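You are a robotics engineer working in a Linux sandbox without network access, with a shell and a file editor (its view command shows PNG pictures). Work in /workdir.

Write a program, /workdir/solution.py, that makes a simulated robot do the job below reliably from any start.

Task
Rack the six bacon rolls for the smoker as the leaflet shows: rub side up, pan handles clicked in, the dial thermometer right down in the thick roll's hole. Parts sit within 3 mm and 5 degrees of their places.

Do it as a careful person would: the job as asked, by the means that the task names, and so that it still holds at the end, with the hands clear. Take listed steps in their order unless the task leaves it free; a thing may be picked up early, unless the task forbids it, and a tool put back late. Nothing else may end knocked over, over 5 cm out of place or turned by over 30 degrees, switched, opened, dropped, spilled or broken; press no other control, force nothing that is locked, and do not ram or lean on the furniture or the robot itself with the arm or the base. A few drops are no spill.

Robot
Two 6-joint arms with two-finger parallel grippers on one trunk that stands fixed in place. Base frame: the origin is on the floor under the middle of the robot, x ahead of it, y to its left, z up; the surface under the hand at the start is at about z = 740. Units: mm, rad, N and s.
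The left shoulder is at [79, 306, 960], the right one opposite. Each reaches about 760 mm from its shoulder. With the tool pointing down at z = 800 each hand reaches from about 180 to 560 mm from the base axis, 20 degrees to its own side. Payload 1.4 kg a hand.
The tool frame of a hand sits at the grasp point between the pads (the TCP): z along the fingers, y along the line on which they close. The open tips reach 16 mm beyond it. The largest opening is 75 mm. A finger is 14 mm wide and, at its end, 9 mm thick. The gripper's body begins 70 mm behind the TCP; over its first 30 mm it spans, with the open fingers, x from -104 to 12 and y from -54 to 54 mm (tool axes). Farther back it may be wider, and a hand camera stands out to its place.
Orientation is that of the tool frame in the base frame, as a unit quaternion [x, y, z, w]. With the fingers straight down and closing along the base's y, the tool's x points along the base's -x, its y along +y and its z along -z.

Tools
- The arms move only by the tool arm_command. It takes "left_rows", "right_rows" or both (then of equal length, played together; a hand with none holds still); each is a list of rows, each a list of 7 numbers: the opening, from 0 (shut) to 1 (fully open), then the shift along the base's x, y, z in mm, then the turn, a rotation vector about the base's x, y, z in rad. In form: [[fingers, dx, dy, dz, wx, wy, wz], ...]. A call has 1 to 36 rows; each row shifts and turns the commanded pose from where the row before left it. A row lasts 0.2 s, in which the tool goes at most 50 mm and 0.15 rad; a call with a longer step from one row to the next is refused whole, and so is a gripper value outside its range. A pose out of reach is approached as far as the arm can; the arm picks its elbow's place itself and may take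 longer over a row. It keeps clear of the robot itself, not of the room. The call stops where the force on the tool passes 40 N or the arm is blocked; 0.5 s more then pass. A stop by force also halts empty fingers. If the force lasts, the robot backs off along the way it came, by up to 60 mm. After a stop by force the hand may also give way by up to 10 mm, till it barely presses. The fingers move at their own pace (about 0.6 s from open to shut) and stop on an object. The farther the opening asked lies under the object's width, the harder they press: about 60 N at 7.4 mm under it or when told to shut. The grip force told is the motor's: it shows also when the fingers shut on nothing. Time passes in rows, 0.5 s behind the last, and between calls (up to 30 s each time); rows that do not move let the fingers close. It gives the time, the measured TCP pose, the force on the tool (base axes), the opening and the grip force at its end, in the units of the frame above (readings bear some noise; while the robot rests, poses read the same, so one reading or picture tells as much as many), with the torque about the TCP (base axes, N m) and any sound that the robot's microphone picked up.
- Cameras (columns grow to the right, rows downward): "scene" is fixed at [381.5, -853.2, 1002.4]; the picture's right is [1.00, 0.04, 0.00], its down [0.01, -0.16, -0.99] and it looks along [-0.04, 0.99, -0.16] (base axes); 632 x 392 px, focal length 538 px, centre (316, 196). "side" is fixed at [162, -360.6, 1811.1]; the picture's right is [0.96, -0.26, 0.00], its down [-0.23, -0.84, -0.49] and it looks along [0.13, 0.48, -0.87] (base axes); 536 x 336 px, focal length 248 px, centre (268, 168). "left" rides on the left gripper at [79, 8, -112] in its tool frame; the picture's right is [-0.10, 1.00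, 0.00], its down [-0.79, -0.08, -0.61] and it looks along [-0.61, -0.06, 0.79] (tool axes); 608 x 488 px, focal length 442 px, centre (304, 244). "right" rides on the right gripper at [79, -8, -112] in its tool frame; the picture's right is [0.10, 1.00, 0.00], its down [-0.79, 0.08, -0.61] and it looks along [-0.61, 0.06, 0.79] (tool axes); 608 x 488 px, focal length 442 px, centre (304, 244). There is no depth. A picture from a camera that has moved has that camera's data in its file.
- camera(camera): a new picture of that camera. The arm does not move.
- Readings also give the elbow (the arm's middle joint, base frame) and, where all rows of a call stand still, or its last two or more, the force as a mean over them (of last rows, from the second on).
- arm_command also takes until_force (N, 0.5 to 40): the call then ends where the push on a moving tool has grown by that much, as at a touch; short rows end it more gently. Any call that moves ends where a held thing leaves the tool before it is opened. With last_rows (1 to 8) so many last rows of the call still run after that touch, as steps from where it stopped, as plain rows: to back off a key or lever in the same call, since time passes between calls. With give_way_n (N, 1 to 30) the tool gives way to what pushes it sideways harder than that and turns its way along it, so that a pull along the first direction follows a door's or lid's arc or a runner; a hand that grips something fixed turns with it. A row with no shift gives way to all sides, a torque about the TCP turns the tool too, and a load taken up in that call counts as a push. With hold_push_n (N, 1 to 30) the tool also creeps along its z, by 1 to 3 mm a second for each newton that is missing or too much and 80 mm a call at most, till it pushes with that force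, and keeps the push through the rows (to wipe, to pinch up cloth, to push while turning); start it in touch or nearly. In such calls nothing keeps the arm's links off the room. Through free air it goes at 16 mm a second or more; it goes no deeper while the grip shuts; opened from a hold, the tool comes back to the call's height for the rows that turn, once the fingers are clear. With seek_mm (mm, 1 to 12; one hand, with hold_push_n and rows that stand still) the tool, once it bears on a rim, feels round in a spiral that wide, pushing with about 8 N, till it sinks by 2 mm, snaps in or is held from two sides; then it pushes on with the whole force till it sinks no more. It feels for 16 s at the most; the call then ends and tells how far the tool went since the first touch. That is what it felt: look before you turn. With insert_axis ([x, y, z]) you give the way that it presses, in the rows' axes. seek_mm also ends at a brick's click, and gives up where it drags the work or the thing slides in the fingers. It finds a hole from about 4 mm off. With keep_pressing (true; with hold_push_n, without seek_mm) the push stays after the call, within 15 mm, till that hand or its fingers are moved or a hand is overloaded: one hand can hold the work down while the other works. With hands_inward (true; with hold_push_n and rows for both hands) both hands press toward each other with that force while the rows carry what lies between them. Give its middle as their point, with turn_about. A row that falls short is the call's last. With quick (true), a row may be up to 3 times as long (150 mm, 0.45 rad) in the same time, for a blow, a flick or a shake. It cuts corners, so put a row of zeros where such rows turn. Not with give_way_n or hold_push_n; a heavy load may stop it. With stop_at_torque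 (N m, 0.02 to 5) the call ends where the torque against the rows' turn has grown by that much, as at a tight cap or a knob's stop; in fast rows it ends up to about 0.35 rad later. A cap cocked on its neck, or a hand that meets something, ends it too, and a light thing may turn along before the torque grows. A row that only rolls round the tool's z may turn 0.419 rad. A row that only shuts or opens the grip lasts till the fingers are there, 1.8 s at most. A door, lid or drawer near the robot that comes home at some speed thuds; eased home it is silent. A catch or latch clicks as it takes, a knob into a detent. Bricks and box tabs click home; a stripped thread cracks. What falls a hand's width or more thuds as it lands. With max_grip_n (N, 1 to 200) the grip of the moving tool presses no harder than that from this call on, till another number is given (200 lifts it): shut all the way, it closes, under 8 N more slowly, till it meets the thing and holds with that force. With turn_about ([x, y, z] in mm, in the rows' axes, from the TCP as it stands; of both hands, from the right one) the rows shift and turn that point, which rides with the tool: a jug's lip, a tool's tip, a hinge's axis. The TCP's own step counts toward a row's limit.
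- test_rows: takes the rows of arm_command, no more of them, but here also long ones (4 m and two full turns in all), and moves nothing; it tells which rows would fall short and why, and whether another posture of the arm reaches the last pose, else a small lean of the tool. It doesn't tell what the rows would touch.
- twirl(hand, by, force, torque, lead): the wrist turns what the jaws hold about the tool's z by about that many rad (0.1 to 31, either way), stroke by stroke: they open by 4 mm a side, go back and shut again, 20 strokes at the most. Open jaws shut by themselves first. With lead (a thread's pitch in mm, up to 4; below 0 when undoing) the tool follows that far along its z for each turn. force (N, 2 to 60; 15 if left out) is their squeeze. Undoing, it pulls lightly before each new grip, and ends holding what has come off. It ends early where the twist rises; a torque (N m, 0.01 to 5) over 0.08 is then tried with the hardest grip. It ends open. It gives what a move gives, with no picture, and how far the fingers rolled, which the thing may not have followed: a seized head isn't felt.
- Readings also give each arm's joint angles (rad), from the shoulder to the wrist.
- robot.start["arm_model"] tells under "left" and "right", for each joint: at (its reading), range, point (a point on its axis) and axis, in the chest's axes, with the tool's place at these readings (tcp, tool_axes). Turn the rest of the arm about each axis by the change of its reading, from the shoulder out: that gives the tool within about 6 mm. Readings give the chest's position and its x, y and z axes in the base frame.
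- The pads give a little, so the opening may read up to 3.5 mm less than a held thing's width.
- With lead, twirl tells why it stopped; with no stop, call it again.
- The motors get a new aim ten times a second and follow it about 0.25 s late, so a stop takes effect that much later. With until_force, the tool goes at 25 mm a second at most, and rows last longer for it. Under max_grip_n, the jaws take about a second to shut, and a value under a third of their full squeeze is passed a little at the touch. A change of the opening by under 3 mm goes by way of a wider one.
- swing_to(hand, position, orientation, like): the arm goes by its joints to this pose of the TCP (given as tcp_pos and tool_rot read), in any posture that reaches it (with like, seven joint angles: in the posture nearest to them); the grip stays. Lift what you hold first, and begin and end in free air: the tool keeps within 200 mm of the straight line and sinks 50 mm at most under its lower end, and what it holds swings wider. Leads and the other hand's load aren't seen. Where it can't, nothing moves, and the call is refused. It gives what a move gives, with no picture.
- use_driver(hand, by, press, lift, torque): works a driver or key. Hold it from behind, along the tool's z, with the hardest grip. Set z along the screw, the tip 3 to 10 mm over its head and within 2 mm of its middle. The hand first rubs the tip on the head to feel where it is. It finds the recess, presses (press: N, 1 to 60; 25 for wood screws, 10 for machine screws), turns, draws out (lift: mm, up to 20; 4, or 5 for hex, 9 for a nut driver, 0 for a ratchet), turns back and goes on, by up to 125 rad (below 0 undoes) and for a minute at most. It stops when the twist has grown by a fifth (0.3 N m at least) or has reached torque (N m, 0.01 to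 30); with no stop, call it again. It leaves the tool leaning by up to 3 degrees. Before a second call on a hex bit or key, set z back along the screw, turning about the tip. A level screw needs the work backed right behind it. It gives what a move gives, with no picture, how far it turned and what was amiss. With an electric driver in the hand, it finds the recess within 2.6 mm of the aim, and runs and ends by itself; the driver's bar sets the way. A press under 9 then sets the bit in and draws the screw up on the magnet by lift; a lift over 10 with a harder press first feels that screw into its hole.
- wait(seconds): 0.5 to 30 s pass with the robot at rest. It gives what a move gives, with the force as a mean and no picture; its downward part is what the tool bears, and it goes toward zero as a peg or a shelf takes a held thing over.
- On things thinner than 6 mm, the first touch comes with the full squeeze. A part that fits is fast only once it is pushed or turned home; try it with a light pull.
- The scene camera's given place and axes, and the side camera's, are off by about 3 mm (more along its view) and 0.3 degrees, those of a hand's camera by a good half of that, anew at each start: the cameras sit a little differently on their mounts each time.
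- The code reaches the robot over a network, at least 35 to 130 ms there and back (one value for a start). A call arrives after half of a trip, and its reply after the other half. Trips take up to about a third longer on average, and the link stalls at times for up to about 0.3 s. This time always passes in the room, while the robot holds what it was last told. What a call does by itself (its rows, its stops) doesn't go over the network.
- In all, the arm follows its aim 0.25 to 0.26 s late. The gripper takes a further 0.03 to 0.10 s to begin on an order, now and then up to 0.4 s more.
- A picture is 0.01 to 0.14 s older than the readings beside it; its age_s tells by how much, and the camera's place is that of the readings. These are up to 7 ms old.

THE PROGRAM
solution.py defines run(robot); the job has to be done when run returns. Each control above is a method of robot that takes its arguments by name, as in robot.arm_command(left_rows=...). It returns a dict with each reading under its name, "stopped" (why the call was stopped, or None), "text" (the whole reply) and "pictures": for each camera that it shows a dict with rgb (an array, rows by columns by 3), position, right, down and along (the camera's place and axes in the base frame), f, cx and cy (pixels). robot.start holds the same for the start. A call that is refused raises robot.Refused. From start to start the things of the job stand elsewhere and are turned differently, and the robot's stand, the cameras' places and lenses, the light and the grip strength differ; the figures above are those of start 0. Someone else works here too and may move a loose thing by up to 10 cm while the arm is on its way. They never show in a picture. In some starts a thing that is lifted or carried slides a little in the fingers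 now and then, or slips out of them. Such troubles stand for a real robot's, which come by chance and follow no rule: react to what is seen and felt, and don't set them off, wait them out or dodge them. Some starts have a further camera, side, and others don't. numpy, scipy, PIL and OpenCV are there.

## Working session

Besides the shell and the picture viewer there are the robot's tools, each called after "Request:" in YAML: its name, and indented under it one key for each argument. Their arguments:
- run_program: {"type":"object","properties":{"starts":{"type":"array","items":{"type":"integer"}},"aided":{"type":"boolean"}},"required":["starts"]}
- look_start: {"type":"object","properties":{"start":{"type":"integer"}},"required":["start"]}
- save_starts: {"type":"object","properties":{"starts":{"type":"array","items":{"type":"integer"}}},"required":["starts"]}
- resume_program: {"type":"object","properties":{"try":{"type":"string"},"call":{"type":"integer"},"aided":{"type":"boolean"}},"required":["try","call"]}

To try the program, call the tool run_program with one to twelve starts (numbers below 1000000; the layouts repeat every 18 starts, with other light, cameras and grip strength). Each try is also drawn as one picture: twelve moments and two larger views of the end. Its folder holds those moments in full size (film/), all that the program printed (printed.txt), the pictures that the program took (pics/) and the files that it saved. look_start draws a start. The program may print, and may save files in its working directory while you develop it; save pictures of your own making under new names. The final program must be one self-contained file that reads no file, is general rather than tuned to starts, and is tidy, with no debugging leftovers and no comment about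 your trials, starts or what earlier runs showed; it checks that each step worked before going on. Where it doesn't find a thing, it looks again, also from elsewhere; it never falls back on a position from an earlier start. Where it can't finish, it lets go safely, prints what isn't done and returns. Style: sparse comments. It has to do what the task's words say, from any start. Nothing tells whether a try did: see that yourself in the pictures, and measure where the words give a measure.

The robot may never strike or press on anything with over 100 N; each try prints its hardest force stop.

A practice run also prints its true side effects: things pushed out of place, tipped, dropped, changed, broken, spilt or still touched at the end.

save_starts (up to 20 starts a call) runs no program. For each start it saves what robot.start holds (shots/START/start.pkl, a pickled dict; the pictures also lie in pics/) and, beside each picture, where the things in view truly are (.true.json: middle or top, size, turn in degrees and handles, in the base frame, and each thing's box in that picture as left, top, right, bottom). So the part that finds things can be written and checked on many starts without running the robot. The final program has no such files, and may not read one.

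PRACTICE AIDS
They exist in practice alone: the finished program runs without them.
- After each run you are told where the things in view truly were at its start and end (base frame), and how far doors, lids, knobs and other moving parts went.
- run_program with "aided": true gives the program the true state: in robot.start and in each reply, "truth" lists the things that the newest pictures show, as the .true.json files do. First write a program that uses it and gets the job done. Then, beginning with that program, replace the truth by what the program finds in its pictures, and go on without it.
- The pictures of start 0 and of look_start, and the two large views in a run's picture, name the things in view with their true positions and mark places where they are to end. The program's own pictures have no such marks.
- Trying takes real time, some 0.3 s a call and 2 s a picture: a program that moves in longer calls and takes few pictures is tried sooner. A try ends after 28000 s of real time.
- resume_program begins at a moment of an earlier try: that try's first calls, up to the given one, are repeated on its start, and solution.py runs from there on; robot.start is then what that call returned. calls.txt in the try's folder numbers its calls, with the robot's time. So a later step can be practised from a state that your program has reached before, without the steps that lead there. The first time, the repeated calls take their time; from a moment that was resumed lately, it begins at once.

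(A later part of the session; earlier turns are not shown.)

```bash
cd /workdir && cat src/d_world.py
```

```text
# ---------------------------------------------------------------- what is known

# An arm's errors: joint offsets, joint sag, base shift, a part that changes with posture, and
# the camera's seat.
ARM_ERROR = np.hstack([[.05] * 6, 1e-4, [.015] * 4, 1e-4, [20] * 3, [.6] * 3, [.0025] * 3,
                       [1.8] * 3, [.004] * 3])
POSTURE_ERROR = np.arange(15, 21)
ARM_STATE = {"left": np.arange(27), "right": 27 + np.arange(27)}
SLIP = spread(2, .4, 2, .01, .06, .01)          # in the tool frame


@dataclass(eq=False)
class Thing:
    shape: Shape
    pose: np.ndarray            # in the base frame, or in the camera of the hand that holds it
    state: np.ndarray
    holder: str = None
    lost: bool = False


def turned(M):
    """Carries a covariance from a frame's parent axes into the frame's own."""
    return adjoint(pose(M[:3, :3].T))


def box_distance(points, boxes):
    out = abs(points[:, None] - boxes[:, :3]) - boxes[:, 3:6] + boxes[:, 6:]
    return (norm(np.maximum(out, 0)) + np.minimum(out.max(-1), 0) - boxes[:, 6]).min(1)


class World:
    """A Kalman filter over both arms' errors and all things' poses."""

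    def __init__(self):
        self.error = {hand: np.zeros(27) for hand in SIDE}
        self.P = spread(ARM_ERROR, ARM_ERROR)
        self.joints, self.things, self.slopes = {}, [], {}
        self.fences = [(np.array([[0, 0, 950, 125, 230, 70, 0], [0, 0, 700, 110, 110, 300, 0],
                                  [200, 900, 700, 400, 230, 260, 0]], float), np.eye(4))]

    def all(self, *shapes):
        return [t for t in self.things if t.shape in shapes]

    def held(self, hand):
        return next((t for t in self.things if t.holder == hand), None)

    # the arms

    def moved(self, hand, q):
        if hand in self.joints:
            far, angle = gap(forward(hand, self.joints[hand]), forward(hand, q))
            keep, i = np.exp(-(far + 200 * angle) / 150), ARM_STATE[hand][POSTURE_ERROR]
            self.error[hand][POSTURE_ERROR] *= keep
            self.P[i] *= keep
            self.P[:, i] *= keep
            self.P[i, i] += (1 - keep ** 2) * ARM_ERROR[POSTURE_ERROR] ** 2
        self.joints[hand] = q
        self.slopes.pop(hand, None)

    @staticmethod
    def levers(hand, q):
        heights = forward(hand, np.vstack([q, q + 1e-4 * np.eye(6)]))[:, 2, 3]
        return (heights[1:] - heights[0]) * 1e4 / 300

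    def tool(self, hand, q=None, e=None):
        q = self.joints[hand] if q is None else q
        e = self.error[hand] if e is None else e
        true = q + e[..., :6] + e[..., 6:12] * self.levers(hand, q if q.ndim == 1 else q[0])
        return pose(p=e[..., 12:15]) @ forward(hand, true) @ twist(e[..., 15:21])

    def camera(self, hand, e=None):
        e = self.error[hand] if e is None else e
        return self.tool(hand, e=e) @ twist(e[..., 21:]) @ CAMERA[hand]

    def camera_slopes(self, hand):
        if hand not in self.slopes:
            nudged = self.camera(hand, self.error[hand] + 1e-5 * np.eye(27))
            self.slopes[hand] = untwist(inv(self.camera(hand)) @ nudged).T * 1e5
        return self.slopes[hand]

    def sure_of(self, hand):
        """Whether pictures have told where this hand's camera points."""
        J, i = self.camera_slopes(hand)[3:], ARM_STATE[hand]
        return np.trace(J @ self.P[np.ix_(i, i)] @ J.T) < .07 ** 2

    def joints_for(self, hand, tool):
        """The readings at which the tool truly has this pose."""
        e = self.error[hand]
        true = backward(hand, pose(p=-e[12:15]) @ tool @ inv(twist(e[15:21])))
        q = true - e[:6]
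        if q.ndim == 1:
            q = q - e[6:12] * self.levers(hand, np.maximum(q, JOINT_LOW))
        q[..., 2] = np.minimum(q[..., 2], true[..., 2] + .12)
        return q

    # the things

    def where(self, thing):
        return self.camera(thing.holder) @ thing.pose if thing.holder else thing.pose

    def in_tool(self, thing):
        return inv(self.tool(thing.holder)) @ self.where(thing)

    def in_camera(self, thing, hand):
        """The thing's pose in a camera, and how that changes with the filter's state."""
        M = inv(self.camera(hand)) @ self.where(thing)
        J = np.zeros((6, len(self.P)))
        J[:, thing.state] = np.eye(6)
        J[:, ARM_STATE[hand]] -= adjoint(inv(M)) @ self.camera_slopes(hand)
        if thing.holder:
            J[:, ARM_STATE[thing.holder]] += (adjoint(inv(thing.pose))
                                              @ self.camera_slopes(thing.holder))
        return M, J

    def add(self, shape):
        self.things.append(Thing(shape, np.eye(4), len(self.P) + np.arange(6)))
        self.P = np.pad(self.P, (0, 6))
        return self.things[-1]

    def reset(self, thing, M, covariance):
        self.P[thing.state] = self.P[:, thing.state] = 0
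        thing.pose, thing.lost = M, False
        self.loosen(thing, covariance)

    def loosen(self, thing, covariance):
        self.P[np.ix_(thing.state, thing.state)] += covariance

    def slack(self, thing, size):
        """Covariance for having slipped in the fingers, or having been pushed."""
        if thing.holder:
            A = adjoint(inv(self.in_tool(thing)))
            return A @ SLIP @ A.T * size ** 2
        if thing.shape.grasps is None:
            return spread(2, 2, .01, 1e-4, 1e-4, .015) * size ** 2
        return spread(2, 2, 1, .04, .02, .03) * size ** 2

    def hand_over(self, thing, hand):
        """From now on the thing rides with this hand, or with None stays where it is."""
        arm, F = hand or thing.holder, np.eye(len(self.P))
        M = inv(self.camera(arm)) @ self.where(thing)
        F[np.ix_(thing.state, ARM_STATE[arm])] = ((-1 if hand else 1) * adjoint(inv(M))
                                                  @ self.camera_slopes(arm))
        self.P = F @ self.P @ F.T
        thing.pose, thing.holder = M if hand else self.where(thing), hand

    def surprise(self, thing, hand, found):
        M, J = self.in_camera(thing, hand)
        miss = untwist(inv(M) @ found.pose)
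        return miss @ np.linalg.solve(J @ self.P @ J.T + found.covariance, miss)

    def update(self, thing, hand, found):
        total = np.zeros(len(self.P))
        for _ in range(2):
            M, J = self.in_camera(thing, hand)
            K = np.linalg.solve(J @ self.P @ J.T + found.covariance, J @ self.P).T
            step = K @ (untwist(inv(M) @ found.pose) + J @ total) - total
            total += step
            for arm in SIDE:
                self.error[arm] += step[ARM_STATE[arm]]
            for other in self.things:
                other.pose = other.pose @ twist(step[other.state])
        self.P -= K @ J @ self.P
        self.P = (self.P + self.P.T) / 2

    # pictures

    def blockers(self, hand, *skip):
        frames, halves = [np.zeros((0, 4, 4))], [np.zeros((0, 3))]
        for thing in self.things:
            if thing.shape.solid and not thing.lost and thing not in skip:
                frames.append(inv(self.where(thing) @ pose(p=thing.shape.boxes[:, :3])))
                halves.append(thing.shape.boxes[:, 3:6])
        return np.vstack(frames) @ self.camera(hand), np.vstack(halves)

    def track(self, picture):
        """Matches the known things. Gives for each one in sight whether it was there."""
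        hand, seen = picture.hand, {}
        for thing in self.things:
            M, J = self.in_camera(thing, hand)
            if thing.lost or not picture.shows(apply(M, thing.shape.hull)).any():
                continue
            self.loosen(thing, self.slack(thing, .03))
            S, blockers = J @ self.P @ J.T + spread([.4] * 3, [.004] * 3), self.blockers(hand, thing)
            for size in (0, 1, 3):
                slack = self.slack(thing, size)
                found = match(picture, thing.shape, M, S + slack, blockers, .35 if size else .2)
                if found is None:
                    break
                before = self.P.copy()
                self.loosen(thing, slack)
                seen[thing] = (found.quality > thing.shape.good
                               and self.surprise(thing, hand, found) < 25)
                if seen[thing]:
                    self.update(thing, hand, found)
                    break
                self.P = before
                if found.share < .5:
                    del seen[thing]
        return seen

    def discover(self, picture, shapes, seen):
        """Searches a picture for things of these shapes, besides those seen in it."""
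        hand, sure = picture.hand, self.sure_of(picture.hand)
        for k, (rest, _) in enumerate(shapes[0].rests):
            known = [t for t in self.all(*shapes) if seen.get(t, sure and not t.lost)]
            missing = sum(s.count for s in shapes) - len(known)
            if not missing:
                return
            taken = [self.where(t)[:3, 3] for t in known]
            for hit in scan(picture, self.camera(hand), shapes[0], rest, taken, missing + 1):
                best = self.examine(picture, shapes, k, hit @ inv(rest))
                if best and not any(seen.get(t) and self.overlap(t, best[1])
                                    for t in self.all(*shapes)):
                    thing = self.adopt(hand, seen, *best)
                    if thing:
                        seen[thing] = True

    def overlap(self, thing, M):
        return norm(self.where(thing)[:3, 3] - M[:3, 3]) < 30

    def examine(self, picture, shapes, k, spot):
        """The best match among the shapes and their variants at a spot on the table."""
        hand, best = picture.hand, None
        arm = self.P[np.ix_(ARM_STATE[hand], ARM_STATE[hand])]
        near = [t for t in self.all(*shapes) if self.overlap(t, spot @ shapes[0].rests[k][0])]
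        blockers = self.blockers(hand, *near)
        for n, variant in enumerate(shapes[0].variants):
            for shape in shapes:
                rest, sigma = shape.rests[k]
                M = spot @ rest @ variant
                A = turned(rest @ variant)
                guess = inv(self.camera(hand)) @ M
                J = adjoint(inv(guess)) @ self.camera_slopes(hand)
                S = J @ arm @ J.T
                # The search has already told where in the picture it is.
                across = np.c_[guess[:2, :3], np.zeros((2, 3))] @ S
                S -= across.T @ np.linalg.solve(across[:, :3] @ guess[:2, :3].T + np.eye(2), across)
                found = match(picture, shape, guess, S + A @ spread(sigma) @ A.T, blockers, .6)
                if (found and found.share > .6 and found.quality > shape.good + .07
                        and (best is None or found.quality > best[3].quality)):
                    free = spread(np.add(sigma, (40, 40, 0, 0, 0, .4)))
                    best = shape, M, A @ free @ A.T, found
            if n % 2 and best and best[3].quality > best[0].good + .18:
                break
        return best

    def adopt(self, hand, seen, shape, M, covariance, found):
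        others = sorted((t for t in self.all(shape) if not seen.get(t) and not t.holder),
                        key=lambda t: norm(t.pose[:3, 3] - M[:3, 3]))
        for thing, twin in itertools.product(others, HEADINGS[:1 + shape.two_way]):
            A = adjoint(twin)
            alike = Match(found.pose @ twin, A @ found.covariance @ A.T, found.quality, found.share)
            if not thing.lost and self.surprise(thing, hand, alike) < 40:
                self.update(thing, hand, alike)
                return thing
        thing = next((t for t in others if t.lost or self.overlap(t, M)), None)
        if thing is None and len(self.all(shape)) < shape.count:
            thing = self.add(shape)
        if thing:
            self.reset(thing, M, covariance)
            self.update(thing, hand, found)
        return thing

    # room

    def clearance(self, points, *skip):
        """For each set of points, how far it keeps from everything (up to 30 mm)."""
        least = np.minimum(points[..., 2].min(-1) - TABLE, 30)
        bodies = [(t.shape.boxes, t.pose) for t in self.things
                  if not (t.holder or t.lost or t in skip)]
        which = np.repeat(np.arange(len(points)), points.shape[1])
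        points = points.reshape(-1, 3)
        for boxes, M in bodies + self.fences:
            local = apply(inv(M), points)
            near = np.all((local > (boxes[:, :3] - boxes[:, 3:6]).min(0) - 30)
                          & (local < (boxes[:, :3] + boxes[:, 3:6]).max(0) + 30), 1)
            np.minimum.at(least, which[near], box_distance(local[near], boxes))
        return least
```

```bash
cd /workdir && cat src/e_plan.py src/f_hands.py src/g_job.py
```

```text
# ---------------------------------------------------------------- planning

STEP_COST = 12


@dataclass(eq=False)
class Place:
    anchor: Thing
    offset: np.ndarray
    final: bool = True
    cost: float = 0

    @property
    def pose(self):
        return self.anchor.pose @ self.offset


def backed_off(tool, distance):
    """Tool poses drawn back upward, keeping the fingers in their plane."""
    y = tool[..., :3, 1]
    return pose(p=distance * unit(UP - y[..., 2:] * y)) @ tool


def open_for(width, room):
    return np.minimum(width + room, FULL_OPENING)


def grasp_costs(world, thing, hand, at, grasps, widths, room):
    """How awkward each grasp is, with the thing at each pose; inf where it cannot be done."""
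    tools = (at[:, None] @ grasps).reshape(-1, 4, 4)
    openings = np.tile(open_for(widths, room), len(at))
    costs = np.full(len(tools), np.inf)
    lean = .72 if thing.shape is HANDLE else .5
    i = np.flatnonzero((tools[:, 2, 2] < -.3) & (abs(tools[:, 2, 1]) < lean))
    free = joint_room(world.joints_for(hand, tools[i]))
    i, free = i[free > 0], free[free > 0]
    raised = shift(z=thing.shape.lift) @ tools[i]
    free = np.minimum(free, joint_room(world.joints_for(hand, raised)))
    i, free = i[free > 0], free[free > 0]
    shut = hand_points(hand, 0)
    slide = hand_points(hand, 1) - shut
    for part in np.array_split(np.arange(len(i)), 1 + len(i) // 2000):
        k = i[part]
        points = apply(tools[k], shut + slide * openings[k, None, None])
        clear = world.clearance(points, thing)
        costs[k] = np.where(clear > .5, 0, np.inf) + (
            (np.arccos(-tools[k, 2, 2].clip(-1, 1)) / .5) ** 2 + (tools[k, 2, 1] / .25) ** 2
            + 5 * ramp(-free[part], -.25, 0) ** 2 + 4 * ramp(-clear, -8, 0) ** 2)
    return costs.reshape(len(at), len(grasps))


def twist_costs(shape):
    """Rolls are held best by their flat sides."""
    return (shape.grasps[:, 2, 1] / .4) ** 2 * (shape.skin is not None)


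class Plan:
    """The cheapest way to bring a thing to a final place, setting it down on the way if need be."""

    def __init__(self, world, thing, places):
        self.world, self.thing, self.places = world, thing, places
        self.costs = self.all_costs(np.array([p.pose for p in places]), 10)
        self.to_go = np.array([p.cost if p.final else np.inf for p in places])
        for _ in range(4):
            again = STEP_COST + (self.costs + self.onward()).min(1) + [p.cost for p in places]
            self.to_go = np.minimum(self.to_go, again)

    def all_costs(self, at, room):
        shape = self.thing.shape
        return np.hstack([grasp_costs(self.world, self.thing, hand, at, shape.grasps, shape.widths,
                                      room) + twist_costs(shape) / 2 for hand in SIDE])

    def onward(self):
        return (self.costs + self.to_go[:, None]).min(0)

    def pick(self):
        """Cost, hand, grasp and width for taking the thing where it lies."""
        shape = self.thing.shape
        costs = self.all_costs(self.thing.pose[None], 14)[0] + self.onward()
        hand, k = divmod(costs.argmin(), len(shape.grasps))
        return costs.min(), list(SIDE)[hand], shape.grasps[k], shape.widths[k]

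    def put(self, width):
        """Cost and place for setting the thing down as it sits in the hand."""
        grasp = inv(self.world.in_tool(self.thing))[None]
        at = np.array([p.pose for p in self.places])
        costs = grasp_costs(self.world, self.thing, self.thing.holder, at, grasp,
                            np.array([width]), 8)[:, 0] + self.to_go
        return costs.min(), self.places[costs.argmin()]


def joint_path(start, end, rise):
    """From one posture to another, with the wrist raised on the way."""
    t = np.linspace(0, 1, 61)[:, None]
    edge = .22 * (rise > 0)
    along = ramp(t, edge / 2, 1 - edge / 2)
    q = start + (end - start) * along
    reach = 20 + 264 * np.sin(q[:, 1:2]) + 252 * np.sin(q[:, 1:2] + q[:, 2:3] - .24)
    bump = np.sin(np.pi / 2 * ramp(np.minimum(t, 1 - t), 0, .22))
    q = q + bump * rise / np.maximum(reach, 200) * np.array([0, -1, 0, 1, 0, 0])
    return np.clip(q, np.minimum(JOINT_LOW, np.minimum(start, end)), JOINT_HIGH)


def vantages(hand, target, distances):
    """Tool poses from which the hand's camera sees the target clear of the fingers."""
    tools = chain(rz(degrees(-180, 160, 20)), ry(-degrees(0, 40, 10)), DOWN)
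    cameras = tools @ CAMERA[hand]
    ray = cameras[:, :3, :3] @ unit(np.array([0, -.24, 1]))
    return np.vstack([pose(p=target - d * ray - cameras[:, :3, 3]) @ tools for d in distances])


# ---------------------------------------------------------------- moving and looking

class Dropped(Exception):
    """The held thing has left the fingers."""


class Blocked(Exception):
    """A move did not get through."""


PARKED = {hand: shift(260, 430 * s, 1000) @ rz(.6 * s) @ DOWN for hand, s in SIDE.items()}


class Hands:
    def __init__(self, robot):
        self.robot, self.world = robot, World()
        self.fingers = {hand: 1.0 for hand in SIDE}
        self.parked = set()
        self.picture, self.seen = None, {}
        self.take(robot.start)

    def take(self, reply):
        self.reply = reply
        for hand in SIDE:
            self.world.moved(hand, backward(hand, self.reading(hand)))

    def reading(self, hand):
        return pose(Rotation.from_quat(self.reply[hand + "_tool_rot"]).as_matrix(),
                    self.reply[hand + "_tcp_pos"])

    def width(self, hand):
        return self.reply[hand + "_gripper_width"]

    def command(self, hand, steps, **options):
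        """Plays rows of shifts and turns. Gives why they stopped, if they did."""
        self.parked.discard(hand)
        for first in range(0, len(steps), 36):
            rows = [[self.fingers[hand], *map(float, step)] for step in steps[first:first + 36]]
            self.take(self.robot.arm_command(**{hand + "_rows": rows}, **options))
            thing = self.world.held(hand)
            if thing and self.width(hand) < min(thing.shape.widths.min() * .6, 30):
                self.world.hand_over(thing, None)
                thing.lost = True
                raise Dropped
            if self.reply["stopped"]:
                return self.reply["stopped"]
        return None

    def follow(self, hand, path, pace, **options):
        """Goes through poses as the arm reads them, gently at both ends."""
        path = np.concatenate([self.reading(hand)[None], path])
        far, angle = gap(path[:-1], path[1:])
        length = np.r_[0, np.cumsum(np.maximum(far / pace, angle / min(.11, pace / 250)) + 1e-6)]
        count = int(length[-1] + 1 + (length[-1] > 2))
        weights = np.minimum(1, np.minimum(np.arange(count), np.arange(count)[::-1]) / 2 + .5)
        marks = np.r_[0, np.cumsum(weights)] / weights.sum() * length[-1]
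        i = np.searchsorted(length, marks).clip(1, len(path) - 1)
        part = (marks - length[i - 1]) / (length[i] - length[i - 1])
        poses = path[i - 1] @ twist(untwist(inv(path[i - 1]) @ path[i]) * part[:, None])
        turns = poses[1:, :3, :3] @ poses[:-1, :3, :3].swapaxes(1, 2)
        steps = np.c_[np.diff(poses[:, :3, 3], axis=0), Rotation.from_matrix(turns).as_rotvec()]
        return self.command(hand, steps, **options)

    def move(self, hand, tool, pace=15, **options):
        """Goes straight to a true pose of the tool."""
        q = self.world.joints_for(hand, tool)
        if joint_room(q) < -.06:
            raise Blocked("out of reach")
        return self.follow(hand, forward(hand, q)[None], pace, **options)

    def set_fingers(self, hand, opening, **options):
        self.fingers[hand] = float(np.clip(opening / FULL_OPENING, 0, 1))
        self.command(hand, np.zeros((1, 6)), **options)

    def body(self, hand):
        """Points on the gripper and on what it holds, in the tool frame."""
        points, thing = hand_points(hand, self.width(hand)), self.world.held(hand)
        if thing:
            points = np.vstack([points, apply(self.world.in_tool(thing), thing.shape.hull)])
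        return points

    def travel(self, hand, tool):
        """Goes over everything in the way to a true pose, with the other arm out of the way."""
        world = self.world
        for other in SIDE.keys() - self.parked - {hand}:
            self.park(other)
        self.swing(hand, world.joints_for(hand, tool))

    def swing(self, hand, end):
        world, body, best = self.world, self.body(hand), None
        for rise in (0, 30, 60, 100, 150, 200):
            q = joint_path(world.joints[hand], end, rise)
            tools = world.tool(hand, q)
            clear = world.clearance(apply(tools, body))
            gone = norm(tools[:, None, :3, 3] - tools[[0, -1], :3, 3])
            spare = (clear - np.minimum((clear[[0, -1]] - 1 + gone / 6).min(1), 24)).min()
            if best is None or spare > best[0]:
                best = spare, q
            if spare >= 0:
                break
        stopped = self.follow(hand, forward(hand, best[1][1:]), 26 if world.held(hand) else 38)
        if stopped:
            raise Blocked(stopped)

    def park(self, hand):
        self.swing(hand, backward(hand, PARKED[hand]))
        self.parked.add(hand)

    def see(self, hand, *wanted):
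        """Takes a picture, follows up the known things, and searches it for the wanted shapes."""
        data = self.robot.camera(camera=hand)["pictures"][hand]
        u, _, v = np.linalg.svd(np.c_[data["right"], data["down"], data["along"]])
        camera = pose(u @ v, data["position"])
        self.world.moved(hand, backward(hand, camera @ inv(CAMERA[hand])))
        self.picture, self.seen = Picture(data, hand, self.width(hand)), {}
        if self.world.sure_of(hand):
            self.seen = self.world.track(self.picture)
        for shapes in wanted:
            self.world.discover(self.picture, shapes, self.seen)
        return self.seen

    def look(self, hands, target, points, weights, distances, before):
        """Goes where a camera sees the most of the weighted points, from a new side if it can."""
        world, best = self.world, None
        for hand in hands:
            lens = Lens(self.robot.start["pictures"][hand], hand, self.width(hand))
            tools = vantages(hand, target, distances)
            q = world.joints_for(hand, tools)
            ok = joint_room(q) > .1
            if ok.any():
                body = apply(tools[ok], self.body(hand))
                ok[ok] = (world.clearance(body) > 29) & (body[..., 2].min(1) > TABLE + 125)
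            if not ok.any():
                continue
            tools, q = tools[ok], q[ok]
            X = apply(inv(tools @ CAMERA[hand]), points)
            steep = ((tools @ CAMERA[hand])[:, 2:3, 3] - points[:, 2]) / norm(X)
            shown = lens.shows(X, 12) * ramp(-X[..., 2], -750, -400) * ramp(steep, .35, .8)
            score = shown @ weights / weights.sum() * (1 - .04 * norm(q - world.joints[hand]))
            score *= (300 / norm(X).mean(1)) ** .3
            for old in before:
                far, angle = gap(old, tools)
                score *= 1 - .8 * np.exp(-(far / 150) ** 2 - (angle / .7) ** 2)
            k = score.argmax()
            if best is None or score[k] > best[0]:
                best = score[k], hand, tools[k], shown[k]
        if best is None:
            return None, np.zeros(len(points))
        _, hand, tool, shown = best
        self.travel(hand, tool)
        before.append(tool)
        return hand, shown

    def look_at(self, thing, before, *wanted, hands=None):
        M = self.world.where(thing)
        points = apply(M, thing.shape.hull)
        size = np.ptp(thing.shape.hull, axis=0).max()
        for hand in hands or sorted(SIDE, key=lambda h: (h in self.parked, -SIDE[h] * M[1, 3])):
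            if self.look([hand], points.mean(0), points, np.ones(len(points)),
                         np.array([160, 210, 260]) + .6 * size, before)[0]:
                return self.see(hand, *wanted).get(thing)
        return None

    def search(self, near, *wanted):
        """Looks over the table from a spot outward till all things of these shapes are known."""
        def missing():
            return [s for shapes in wanted for s in shapes
                    if sum(not t.lost for t in self.world.all(s)) < s.count]

        cells = grid(np.arange(180, 720, 30), np.arange(-660, 680, 30), [TABLE + 25])
        weights = 1 / (1 + (norm(cells[:, :2] - near[:2]) / 170) ** 4)
        before = []
        for _ in range(16):
            if not missing():
                return
            crowd = np.exp(-(norm(cells[:, None] - cells) / 110) ** 2) @ weights
            target = cells[crowd.argmax()]
            hands = [h for h in SIDE if SIDE[h] * target[1] > -150 and self.world.sure_of(h)]
            hand, shown = self.look(hands or list(SIDE), target, cells, weights, (330, 420), before)
            weights *= 1 - .8 * np.maximum(shown, .3 * (norm(cells - target) < 80))
            if hand:
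                self.see(hand, *[shapes for shapes in wanted if set(shapes) & set(missing())])
        if missing():
            raise Stuck("not found: " + ", ".join(s.name for s in missing()))


# ---------------------------------------------------------------- the job

ROLLS = (SLIM, THICK)


class Job(Hands):
    def survey(self):
        world = self.world
        for hand in SIDE:
            self.park(hand)
        self.search(np.array([420, 0]), [PAN])
        self.pan, = world.all(PAN)
        # The leaflet leans back behind the pan.
        world.fences.append((np.array([[100, 0, 150, 100, 380, 150, 0]], float),
                             shift(*self.pan.pose[:2, 3], TABLE) @ shift(200) @ ry(.45)))
        for hand, wanted in (("left", ([MEAT_BOARD], ROLLS, [THERMOMETER])),
                             ("right", ([RACK_BOARD], [RACK], [HANDLE]))):
            before = []
            for _ in range(3):
                self.look_at(self.pan, before, [PAN], hands=[hand])
            self.search(self.pan.pose[:2, 3] + (0, 330 * SIDE[hand]), *wanted)


def run(robot):
    Job(robot).survey()
```

```bash
cd /workdir && cat dev/tail.py dev/replay.py dev/build.py dev/ed.py
```

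```text
# ================================================================ development only
import pickle, time, traceback
np.set_printoptions(precision=1, suppress=True, linewidth=200)
NAMES = {'pan': 'blue drip pan', 'rack': 'wire cradle rack', 'slim roll': 'slim bacon roll', 'thick roll': 'thick bacon roll', 'thermometer': 'dial meat thermometer', 'handle': 'red pan handle', 'rack board': 'rack board', 'meat board': 'white meat board'}
MID = {'pan': 15, 'rack': 13.5, 'thermometer': -40.5, 'handle': 41, 'rack board': 18, 'meat board': 40}
LOG = dict(calls=[], sees=[]); MATCHES = []
def note(*a): print(*a, file=open('notes.txt', 'a'))
def snapshot(w):
    return dict(error={h: e.copy() for h, e in w.error.items()}, P=w.P.copy(), joints=dict(w.joints), fences=list(w.fences), things=[(t.shape.name, t.pose.copy(), t.holder, t.lost) for t in w.things])
def short(t, w): return f"{t.shape.name.replace(' roll','').replace(' board','B').replace('mometer','')}{w.all(t.shape).index(t) if t.shape.count > 1 else ''}"
class Tap:
    def __init__(s, robot): s.r = robot; s.n = 0; s.start = robot.start; s.Refused = robot.Refused; s.truth = None
    def __getattr__(s, name):
        def call(**kw):
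            r = getattr(s.r, name)(**kw); s.n += 1
            if name == 'camera': s.truth = r.get('truth'); s.data = r['pictures'][kw['camera']]
            else:
                LOG['calls'].append((s.n, name, kw, {k: v for k, v in r.items() if k not in ('pictures', 'truth')}))
                ex = [l for l in r['text'].split('\n') if not l.startswith(('left_', 'right_', 'chest', 'time', 'left joints', 'right joints', 'stops so far'))]
                h = 'left' if 'left_rows' in kw else 'right'
                if ex: note(f'   #{s.n}', ' | '.join(ex)[:260], 'F', r[h + '_ft_force'])
            return r
        return call
_match = match
def match(picture, shape, guess, *a):
    m = _match(picture, shape, guess, *a); MATCHES.append((shape.name, guess, m and (m.pose, m.quality, m.share))); return m
_see = Hands.see
def see(self, hand, *wanted):
    w = self.world; pre = snapshot(w); MATCHES.clear(); t0 = time.process_time(); seen = _see(self, hand, *wanted); tap = self.robot
    LOG['sees'].append(dict(n=tap.n, hand=hand, pre=pre, post=snapshot(w), width=self.width(hand), truth=tap.truth, matches=list(MATCHES), wanted=[[s.name for s in ss] for ss in wanted], data={k: v for k, v in tap.data.items() if k != 'rgb'}))
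    out = []; pan = w.all(PAN); tp = [t for t in tap.truth or [] if t['name'] == NAMES['pan']]
    if tp: tap.pan = shift(*tp[0]['centre'][:2], TABLE) @ rz(np.radians(tp[0]['yaw'] + 90))
    for t, ok in seen.items():
        M = inv(w.camera(hand)) @ w.where(t); ms = [m[2] for m in MATCHES if m[0] == t.shape.name and m[2] and norm(m[2][0][:3, 3] - M[:3, 3]) < 30]
        s = short(t, w) + ('' if ok else '!!') + (f' {max(m[1] for m in ms):.2f}/{ms[-1][2]:.1f}' + '*' * min(len(ms) - 1, 2) if ms else '')
        tr = [u for u in tap.truth or [] if u['name'] == NAMES[t.shape.name]]
        if tr and pan and 'pan' in tap.__dict__ and t.shape is not PAN:
            G = tap.pan @ inv(pan[0].pose)
            if G[0, 0] < 0: G = tap.pan @ rz(np.pi) @ inv(pan[0].pose)
            W = G @ w.where(t) @ shift(z=MID.get(t.shape.name, 0)); u = min(tr, key=lambda u: norm(u['centre'] - W[:3, 3])); e = W[:3, 3] - u['centre']
            per = 180 if t.shape.name in ('rack', 'handle') else 360
            ey = 0 if t.shape is THERMOMETER else (np.degrees(np.arctan2(W[1, 0], W[0, 0])) - u['yaw'] - 90 + per / 2) % per - per / 2
            et = np.degrees(np.arccos(min(W[2, 2], 1))) - u['tilt']
            if abs(e).max() > 1.3 or abs(ey) > 1.5 or abs(et) > 2.5 or t.holder: s += f' ({e[0]:.1f},{e[1]:.1f},{e[2]:.1f};{ey:.0f},{et:.0f})'
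        out.append(s)
    note(f' #{tap.n} {hand[0]} {time.process_time() - t0:.1f}s', ', '.join(out)); return seen
Hands.see = see
_run = run
def run(robot):
    try: _run(Tap(robot))
    except Exception: print(traceback.format_exc())
    pickle.dump(LOG, open('log.pkl', 'wb'))
import sys,pickle,glob,os,time; sys.path.insert(0,'/workdir/dev')
import build; open('/workdir/dev/main.py','w').write(build.source())
import main; from main import *
from util import mont,draw,vecd
np.set_printoptions(precision=2,suppress=True,linewidth=200)
SH={s.name:s for s in (PAN,RACK_BOARD,MEAT_BOARD,RACK,HANDLE,THERMOMETER,SLIM,THICK)}
NAMES = {'pan': 'blue drip pan', 'rack': 'wire cradle rack', 'slim roll': 'slim bacon roll', 'thick roll': 'thick bacon roll', 'thermometer': 'dial meat thermometer', 'handle': 'red pan handle', 'rack board': 'rack board', 'meat board': 'white meat board'}
MID = {'pan': 15, 'rack': 13.5, 'thermometer': -40.5, 'handle': 41, 'rack board': 18, 'meat board': 40}
def rundir(r): return glob.glob(f'/workdir/runs/{r}*')[0]
def load(r):
    d=rundir(r); L=pickle.load(open(d+'/log.pkl','rb'))
    for s,f in zip(L['sees'],sorted(f for f in glob.glob(d+'/pics/*.png') if '/000_' not in f)): s['file']=f
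    return L
def restore(s):
    w=World(); w.error={h:e.copy() for h,e in s['error'].items()}; w.P=s['P'].astype(float); w.joints=dict(s['joints']); w.fences=list(s['fences'])
    w.things=[Thing(SH[n],M.copy(),54+6*i+np.arange(6),h,l) for i,(n,M,h,l) in enumerate(s['things'])]; return w
def data(s): return dict(s['data'],rgb=np.ascontiguousarray(cv2.imread(s['file'])[...,::-1]))
def pic(s): return Picture(data(s),s['hand'],s['width'])
def readq(s):
    d=s['data']; u,_,v=np.linalg.svd(np.c_[d['right'],d['down'],d['along']]); return backward(s['hand'],pose(u@v,d['position'])@inv(CAMERA[s['hand']]))
NOB=(np.zeros((0,4,4)),np.zeros((0,3)))
def paint(im,p,shape,M,blockers=NOB,col=(0,255,0),sc=1):
    v=View(p,shape,M,blockers,6)
    if v.empty: return
    X=apply(M,v.edges[:,:3]); uv=p.project(X); al=unit(p.project(apply(M,v.edges[:,:3]+v.edges[:,3:6]*.1))-uv); n=al[:,::-1]*(1,-1); w=v.edges[:,15]*p.f/X[:,2]
    for k in range(len(uv)):
        for s in ((-1,1) if w[k]>0 else (0,)): draw(im,np.array([uv[k]+s*w[k]*n[k]+u*al[k]*1.5 for u in (-1,1)]),col,sc)
def overlay(s,w=None,sc=1):
    w=w or restore(s['post']); p=pic(s); im=cv2.imread(s['file']); im=cv2.resize(im,None,fx=sc,fy=sc,interpolation=cv2.INTER_CUBIC)
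    for t in w.things:
        M=w.in_camera(t,s['hand'])[0]
        if not t.lost and p.shows(apply(M,t.shape.hull)).any(): paint(im,p,t.shape,M,w.blockers(s['hand'],t),(0,255,255) if t.holder else (0,255,0),sc)
    return im
def byn(L,n): return next(s for s in L['sees'] if s['n']==n)
if __name__=='__main__':
    ims=[];lab=[];sc=float(os.environ.get('SC',.8)); raw=os.environ.get('RAW')
    for a in sys.argv[1:]:
        r,ns=a.split(':'); L=load(r)
        for n in ns.split(','): s=byn(L,int(n)); ims.append(cv2.imread(s['file'])[:410] if raw else overlay(s)[:410]); lab.append(r+':'+n)
    mont(ims,min(len(ims),int(os.environ.get('C',3))),sc=sc,labels=lab)
import sys,glob
def source(parts=None):
    s=''.join(open(f).read() for f in sorted(glob.glob('/workdir/src/*.py')))
    return s.replace('@@ROLL@@',open('/workdir/dev/roll.txt').read().strip())
if __name__=='__main__':
    s=source(); open('/workdir/dev/main.py','w').write(s)
    open('/workdir/solution.py','w').write(s+''.join(open(f).read() for f in sys.argv[1:]))
def sub(f,*pairs):
    f='/workdir/src/'+f if '/' not in f else f; s=open(f).read()
    for a,b in zip(pairs[::2],pairs[1::2]):
        assert s.count(a)==1,(f,s.count(a),a[:70]); s=s.replace(a,b)
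    open(f,'w').write(s)
def between(f,a,b,new):
    f='/workdir/src/'+f if '/' not in f else f; s=open(f).read(); i=s.index(a); j=s.index(b,i) if b else len(s); open(f,'w').write(s[:i]+new+s[j:])
```

```bash
cd /workdir && cat dev/rollbuild.py dev/rolltable.py dev/util.py; cat runs/010_start0/notes.txt; cat shots/0/pics/*left*.true.json 2>/dev/null | head -c 3000; ls shots/0 shots/0/pics
```

```text
from util import *
from scipy.ndimage import gaussian_filter, map_coordinates, distance_transform_edt
import scipy.sparse as sp, scipy.sparse.linalg as spl
def capsule(nu,nv,a=30.,x0=0.,r=20.):
    """spine points and directions of a capsule grid (nu along, nv around)"""
    L=2*a+np.pi*r; s=((np.arange(nu)+.5)/nu-.5)*L; c=np.clip(s,-a,a); e=(s-c)/r
    ph=np.arange(nv)*2*np.pi/nv
    d=np.stack([np.sin(e)[:,None]+0*ph,np.cos(e)[:,None]*np.sin(ph),np.cos(e)[:,None]*np.cos(ph)],-1)
    C=np.zeros_like(d); C[...,0]=c[:,None]+x0
    return C,d
def normals(X):
    du=np.gradient(X,axis=0); dv=np.roll(X,-1,1)-np.roll(X,1,1); n=np.cross(du,dv); return n/np.linalg.norm(n,axis=-1,keepdims=True)
def fingers(h,w,p):
    m=np.zeros((488,608),np.uint8); o=[]
    for s in(-1,1):
        P=np.array([(7,0,16),(-7,0,16),(7,4,16),(-7,4,16),(-50,0,-30),(9,24,-50),(10,0,-70),(10,24,-70),(-104,0,-52),(-104,17,-52),(-104,0,-70)],float); P[:,1]=s*(P[:,1]+w/2); o.append(P)
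    o.append(np.array([(x,y,z) for x in(-104,12) for y in(-62,62) for z in(-67,-100)]))
    for P in o: cv2.fillConvexPoly(m,cv2.convexHull(proj(CAM[h],P,p).astype(np.int32)),1)
    return cv2.dilate(m,np.ones((15,15),np.uint8))>0
def feat(rgb):
    x=rgb.astype(np.float32); l=x.mean(2)+12
    return np.dstack([np.log(l)*40,(x[...,0]-x[...,2])/l*90,(x[...,0]+x[...,2]-2*x[...,1])/l*45]).astype(np.float32)
def samp(im,uv):
    sh=uv.shape[:-1]; q=uv.reshape(-1,2).astype(np.float32); n=len(q); pad=(-n)%1000; q=np.vstack([q,np.zeros((pad,2),np.float32)]).reshape(-1,1000,2)
    o=cv2.remap(im,q[...,0],q[...,1],cv2.INTER_LINEAR,borderMode=cv2.BORDER_REPLICATE); return o.reshape(n+pad,-1)[:n].reshape(*sh,-1)
def zbuf(X,M,p):
    """depth picture of the grid X seen with M (roll in camera)"""
    Y=tf(M,X); uv=proj(np.eye(4),Y,p); z=Y[...,2]; Z=np.full((488,608),1e4,np.float32)
    Q=np.stack([uv[:-1],uv[1:],np.roll(uv,-1,1)[1:],np.roll(uv,-1,1)[:-1]],2).reshape(-1,4,2); zq=((z[:-1]+np.roll(z,-1,1)[1:])/2).ravel()
    Q=np.round(Q).astype(np.int32)
    for k in np.argsort(-zq): cv2.fillConvexPoly(Z,Q[k],float(zq[k]))
    return Z
def seen(X,v):
    p=v['p']; Xs=X*v['s']; Z=zbuf(Xs,v['M'],p); Y=tf(v['M'],Xs); uv=proj(np.eye(4),Y,p); n=normals(Xs)@v['M'][:3,:3].T
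    c=-(n*Y).sum(-1)/np.linalg.norm(Y,axis=-1); ok=(samp(cv2.erode(Z,np.ones((3,3))),uv)[...,0]>Y[...,2]-4)&(samp(v['bad'],uv)[...,0]<.1)&(samp(cv2.dilate(Z,np.ones((5,5))),uv)[...,0]<5e3)
    return uv,np.clip(c,0,1)*ok
def gs(A,s): return gaussian_filter(A,(s,s)+(0,)*(A.ndim-2),mode=['nearest','wrap']+['nearest']*(A.ndim-2))
def texture(X,V,key='F'):
    a=0;b=0
    for v in V:
        uv,w=seen(X,v); f=samp(v[key],uv); v['w']=w; v['f']=f; w=w[...,None]**2; a=a+w*(f-v.get('o',0)); b=b+w
    Tx=a/(b+1e-6)
    if key=='F':
        for v in V: w=v['w'][...,None]**2; v['o']=(w*(v['f']-Tx)).sum((0,1))/w.sum()
        om=np.mean([v['o'] for v in V],0)
        for v in V: v['o']=v['o']-om
    return Tx,b[...,0]
def refine(X,V,scale=False):
    Tx,b=texture(X,V,'H'); o=[]
    for v in V:
        ok=(v['w']>.3)&(b>1); P=X[ok]; t=Tx[ok]; w=v['w'][ok]
        for _ in range(4):
            g=lambda M:samp(v['H'],proj(np.eye(4),tf(M,P*v['s']),v['p'])); f=g(v['M']); st=np.array([.2,.2,.2,.004,.004,.004])
            J=np.stack([(g(v['M']@se3(e))-g(v['M']@se3(-e)))/2 for e in np.diag(st)],-1).reshape(-1,6); r=(t-f); W=(w[:,None]/(1+(r/3)**2)).ravel()
            H=J.T@(J*W[:,None])/9/10; d=np.linalg.solve(H+np.eye(6)*.5,J.T@(W*r.ravel())/9/10-.5*vec(inv(v['M0'])@v['M'])/st); v['M']=v['M']@se3(d*st)
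        o.append(vecd(inv(v['M0'])@v['M']))
    return np.array(o)
def sweep(C,d,rho,V,span,sm):
    X=C+d*rho[...,None]; R=gs(rho,1.5)[...,None]+np.arange(-span,span+.01,.4); P=C[:,:,None]+d[:,:,None]*R[...,None]
    s0=0;s1=0;s2=0;out=0
    for v in V:
        _,w=seen(C+d*gs(rho,1)[...,None],v); uv=proj(np.eye(4),tf(v['M'],P*v['s']),v['p']); f=samp(v['H'],uv); w=(w**1.5)[...,None,None]
        s0=s0+w; s1=s1+w*f; s2=s2+w*f*f; out=out+samp(v['out'],uv)[...,0]
    var=((s2-s1*s1/(s0+1e-6))/(s0+1e-3)).sum(-1); conf=np.clip(s0[...,0]/2,0,1)
    cost=gs(np.log(var+3)*conf,sm)+gs(np.minimum(out,6),.6)*.25+.002*(R-gs(rho,3)[...,None])**2
    k=np.exp(-(cost-cost.min(-1,keepdims=True))/.01); return (k*R).sum(-1)/k.sum(-1),conf[...,0]
def mkview(p,M,s,blue=True):
    F=feat(p['rgb']); bad=fingers(p['cam'],p['r'][p['cam']+'_gripper_width'],p); bad[[0,1,-2,-1]]=1; bad[:,[0,1,-2,-1]]=1
    px=442/np.linalg.norm(M[:3,3]); fg=(F[...,1]>5)|bad
    H=(cv2.GaussianBlur(F,(0,0),.5*px)-cv2.GaussianBlur(F*fg[...,None],(0,0),5*px)/(cv2.GaussianBlur(fg.astype(np.float32),(0,0),5*px)[...,None]+1e-3))*np.float32((.6,.6,1.6))
    bl=(cv2.GaussianBlur(F[...,1],(0,0),.7)<-12)&~bad; bl=cv2.morphologyEx(bl.astype(np.uint8),cv2.MORPH_OPEN,np.ones((9,9)))>0
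    return dict(p=p,M=M,M0=M.copy(),s=np.array(s),F=cv2.GaussianBlur(F,(0,0),.5*px),H=np.clip(H,-15,15),bad=bad.astype(np.float32),out=(distance_transform_edt(bl)/px).astype(np.float32)*blue)
def unfeat(F):
    l=np.exp(F[...,0]/40); a=F[...,1]/90*l; b=F[...,2]/45*l; m=l-12; g=m-b/3; rb=(3*m-g)
    return np.clip(np.stack([(rb-a)/2,g,(rb+a)/2],-1),0,255).astype(np.uint8)
from rollbuild import *
def table(rho,Tx,b,nu=40,nv=32):
    w=np.clip(b/.5,0,1)[...,None]; C=Tx[...,1:]; fill=gs(C*w,8)/(gs(w,8)+1e-9); mean=np.array([35,6.]); k=np.clip(gs(w,6)*3,0,1); C=C*w+(1-w)*(fill*k+mean*(1-k))
    A=np.dstack([gs(rho,.5),gs(C,.7)]); n,m=rho.shape
    u=(np.arange(nu)+.5)*n/nu-.5; v=np.arange(nv)*m/nv; U,V=np.meshgrid(u,v,indexing='ij')
    A=np.stack([map_coordinates(np.c_[A[...,c],A[:,:1,c]],[U,V],order=1,mode='nearest') for c in range(3)],1)
    Q=np.clip(np.round(np.stack([(A[:,0]-10)/.3,A[:,1]/1.6,(A[:,2]+12)/.7],1)),0,74).astype(int)
    open('/workdir/dev/roll.txt','w').write('\n'.join(' '.join(''.join(chr(48+c) for c in part) for part in row) for row in Q).replace('\\','~'))
if __name__=='__main__':
    rho,Tx,b,x,_=pickle.load(open('/workdir/tmp/roll1.pkl','rb')); C,d=capsule(80,72); rho=rho-.7*d[...,1]
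    med=gs(rho,3); rho=np.where((rho<med-2.5)&(np.arange(80)[:,None]>55),med,rho); table(rho,Tx,b)
import sys,pickle,cv2,numpy as np
sys.path.insert(0,'/workdir/dev')
from kin0 import *
np.set_printoptions(precision=2,suppress=True,linewidth=170)
def camT(p):
    R=np.c_[p['right'],p['down'],p['along']]; u,_,v=np.linalg.svd(R); return T(u@v,p['position'])
def proj(C,X,p):
    Y=(np.asarray(X,float)-C[:3,3])@C[:3,:3]
    return Y[...,:2]/np.maximum(Y[...,2:],1)*p['f']+(p['cx']-.5,p['cy']-.5)
def tf(M,X): return np.asarray(X,float)@M[:3,:3].T+M[:3,3]
def rect(x,y,z): return np.array([[-x,-y,z],[x,-y,z],[x,y,z],[-x,y,z],[-x,-y,z]],float)
def draw(im,uv,col=(0,255,0),sc=1):
    cv2.polylines(im,[np.round(np.clip((uv+.5)*sc-.5,-1e4,1e4)*16).astype(np.int32)],False,col,1,cv2.LINE_AA,4)
def bgr(p,sc=1):
    im=np.ascontiguousarray(p['rgb'][...,::-1])
    return im if sc==1 else cv2.resize(im,None,fx=sc,fy=sc,interpolation=cv2.INTER_CUBIC)
def mont(ims,cols,out='/workdir/tmp/m.png',sc=1,rot=True,labels=None):
    o=[]
    for i,im in enumerate(ims):
        im=im[::-1,::-1].copy() if rot else im.copy()
        if sc!=1: im=cv2.resize(im,None,fx=sc,fy=sc,interpolation=cv2.INTER_AREA if sc<1 else cv2.INTER_CUBIC)
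        cv2.putText(im,str(labels[i]) if labels is not None else str(i),(4,16),0,.55,(0,255,255),1); o.append(im)
    while len(o)%cols: o.append(np.zeros_like(o[0]))
    cv2.imwrite(out,np.vstack([np.hstack(o[i:i+cols]) for i in range(0,len(o),cols)]))
def se3(v): return T(Rot.from_rotvec(v[3:]).as_matrix(),v[:3])
def vec(M): return np.r_[M[:3,3],Rot.from_matrix(M[:3,:3]).as_rotvec()]
def vecd(M): return np.r_[M[:3,3],np.degrees(Rot.from_matrix(M[:3,:3]).as_rotvec())]
 #4 l 0.2s 
 #7 r 0.5s pan 0.89/0.6**
 #10 l 0.2s 
 #12 l 0.1s 
 #14 l 0.2s 
 #16 l 8.8s slim0 0.83/1.0* (14.7,28.4,-4.9;2,3), slim1 0.85/1.0** (9.3,27.1,0.5;3,2), slim2 0.81/1.0* (10.0,20.2,2.0;2,0), thick 0.79/1.0* (9.7,39.3,-1.0;5,-5), ther 0.77/0.9 (10.8,29.6,0.6;0,1)
 #18 l 3.5s pan 0.84/0.4, slim0 0.83/0.8 (1.4,-2.1,-0.7;1,2), slim1 0.85/1.0 (0.0,-2.2,0.4;1,1), slim2 0.84/0.7 (0.2,-3.6,-0.3;1,1), thick 0.83/1.0** (-0.1,0.0,1.9;3,-2), slim3 0.82/0.8* (2.2,-1.5,-5.2;3,-5), slim4 0.88/1.0* (-1.0,-0.6,2.6;0,1)
 #20 l 0.5s pan 0.96/0.3, slim0 0.81/0.7, slim4 0.83/1.0 (-0.0,-0.1,1.6;0,0)
 #22 l 0.7s slim0 0.79/0.4, slim1 0.79/0.6, thick 0.79/1.0 (-0.1,0.7,0.1;3,-2), ther 0.77/0.8
 #24 l 0.8s slim2 0.74/0.3 (0.3,-1.8,-0.2;0,1), slim3 0.81/0.8 (0.5,0.3,-0.9;2,-3)
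 #26 l 1.0s pan 0.91/0.7, slim0 0.87/1.0, slim1 0.82/0.5, slim2 0.83/0.8, ther 0.80/1.0, slim3 0.83/1.0, slim4 0.84/0.7, meatB 0.97/0.6
 #29 r 0.4s pan 0.94/0.6, slim2 0.80/0.6 (-0.1,-0.8,1.4;0,0), ther 0.92/0.5, slim3 0.79/0.7, slim4 0.79/0.8, meatB 0.96/0.5
 #31 r 0.6s pan 0.81/0.6, slim0 0.77/0.8, slim1 0.78/0.7, slim2 0.71/0.8 (-0.2,-0.9,1.5;0,0), slim3 0.72/1.0, slim4 0.71/1.0
 #33 r 0.2s pan 0.94/0.8, slim0 0.84/0.8
 #35 r 1.2s pan 0.90/0.4, rack0 0.97/0.9, rack1 0.97/0.8
 #37 r 0.7s rack0 0.97/0.8, rack1 0.97/0.8, rackB 0.88/0.7*, handle0 0.66/0.7 (1.5,-0.1,0.2;0,4), handle1 0.65/0.7 (-3.7,-4.5,0.2;-2,3)
{"time_s": 0.0, "things": [{"name": "blue drip pan", "centre": [415.0, 92.0, 755.0], "size": [293.0, 246.0, 30.0], "yaw": -90.0, "tilt": 0, "foot_top_z": [740.0, 770.0], "box": [0, 20, 173, 295]}, {"name": "wire cradle rack", "centre": [322.0, -240.0, 763.0], "size": [242.0, 114.0, 27.0], "yaw": -89.0, "tilt": 0, "foot_top_z": [750.0, 777.0]}, {"name": "wire cradle rack", "centre": [460.0, -237.0, 763.0], "size": [242.0, 114.0, 27.0], "yaw": -89.0, "tilt": 0, "foot_top_z": [750.0, 777.0]}, {"name": "slim bacon roll", "centre": [339.0, 527.0, 766.0], "size": [43.0, 102.0, 36.0], "yaw": -10.0, "tilt": 11, "foot_top_z": [738.0, 793.0], "box": [427, 0, 608, 79]}, {"name": "slim bacon roll", "centre": [328.0, 392.0, 768.0], "size": [43.0, 102.0, 36.0], "yaw": -93.0, "tilt": 0, "foot_top_z": [750.0, 786.0], "box": [279, 0, 354, 125]}, {"name": "slim bacon roll", "centre": [331.0, 310.0, 768.0], "size": [43.0, 102.0, 36.0], "yaw": -89.0, "tilt": 0, "foot_top_z": [750.0, 786.0], "box": [150, 0, 246, 140]}, {"name": "slim bacon roll", "centre": [465.0, 310.0, 768.0], "size": [43.0, 102.0, 36.0], "yaw": -92.0, "tilt": 0, "foot_top_z": [750.0, 786.0], "box": [208, 153, 274,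 273]}, {"name": "slim bacon roll", "centre": [467.0, 389.0, 768.0], "size": [43.0, 102.0, 36.0], "yaw": -87.0, "tilt": 0, "foot_top_z": [750.0, 786.0], "box": [298, 147, 363, 269]}, {"name": "thick bacon roll", "centre": [541.0, 547.0, 767.0], "size": [54.0, 108.0, 46.0], "yaw": -78.0, "tilt": 39, "foot_top_z": [732.0, 802.0], "box": [476, 209, 544, 274]}, {"name": "dial meat thermometer", "centre": [565.0, 302.0, 798.0], "size": [47.0, 47.0, 81.0], "yaw": -90.0, "tilt": 0, "foot_top_z": [758.0, 839.0], "box": [222, 334, 274, 375]}, {"name": "red pan handle", "centre": [555.0, -160.0, 795.0], "size": [19.0, 92.0, 82.0], "yaw": 1.0, "tilt": 0, "foot_top_z": [754.0, 835.0]}, {"name": "red pan handle", "centre": [558.0, -310.0, 795.0], "size": [19.0, 92.0, 82.0], "yaw": 1.0, "tilt": 0, "foot_top_z": [754.0, 835.0]}, {"name": "white meat board", "centre": [430.0, 392.0, 780.0], "size": [245.0, 330.0, 80.0], "yaw": -90.0, "tilt": 0, "foot_top_z": [740.0, 820.0], "box": [136, 0, 503, 356]}, {"name": "rack board", "centre": [420.0, -238.0, 758.0], "size": [280.0, 330.0, 36.0], "yaw": -89.0, "tilt": 0, "foot_top_z": [740.0, 776.0]}]}shots/0:
pics
start.pkl

shots/0/pics:
000_left.json
000_left.png
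000_left.true.json
000_right.json
000_right.png
000_right.true.json
000_scene.json
000_scene.png
000_scene.true.json
000_side.json
000_side.png
000_side.true.json
```

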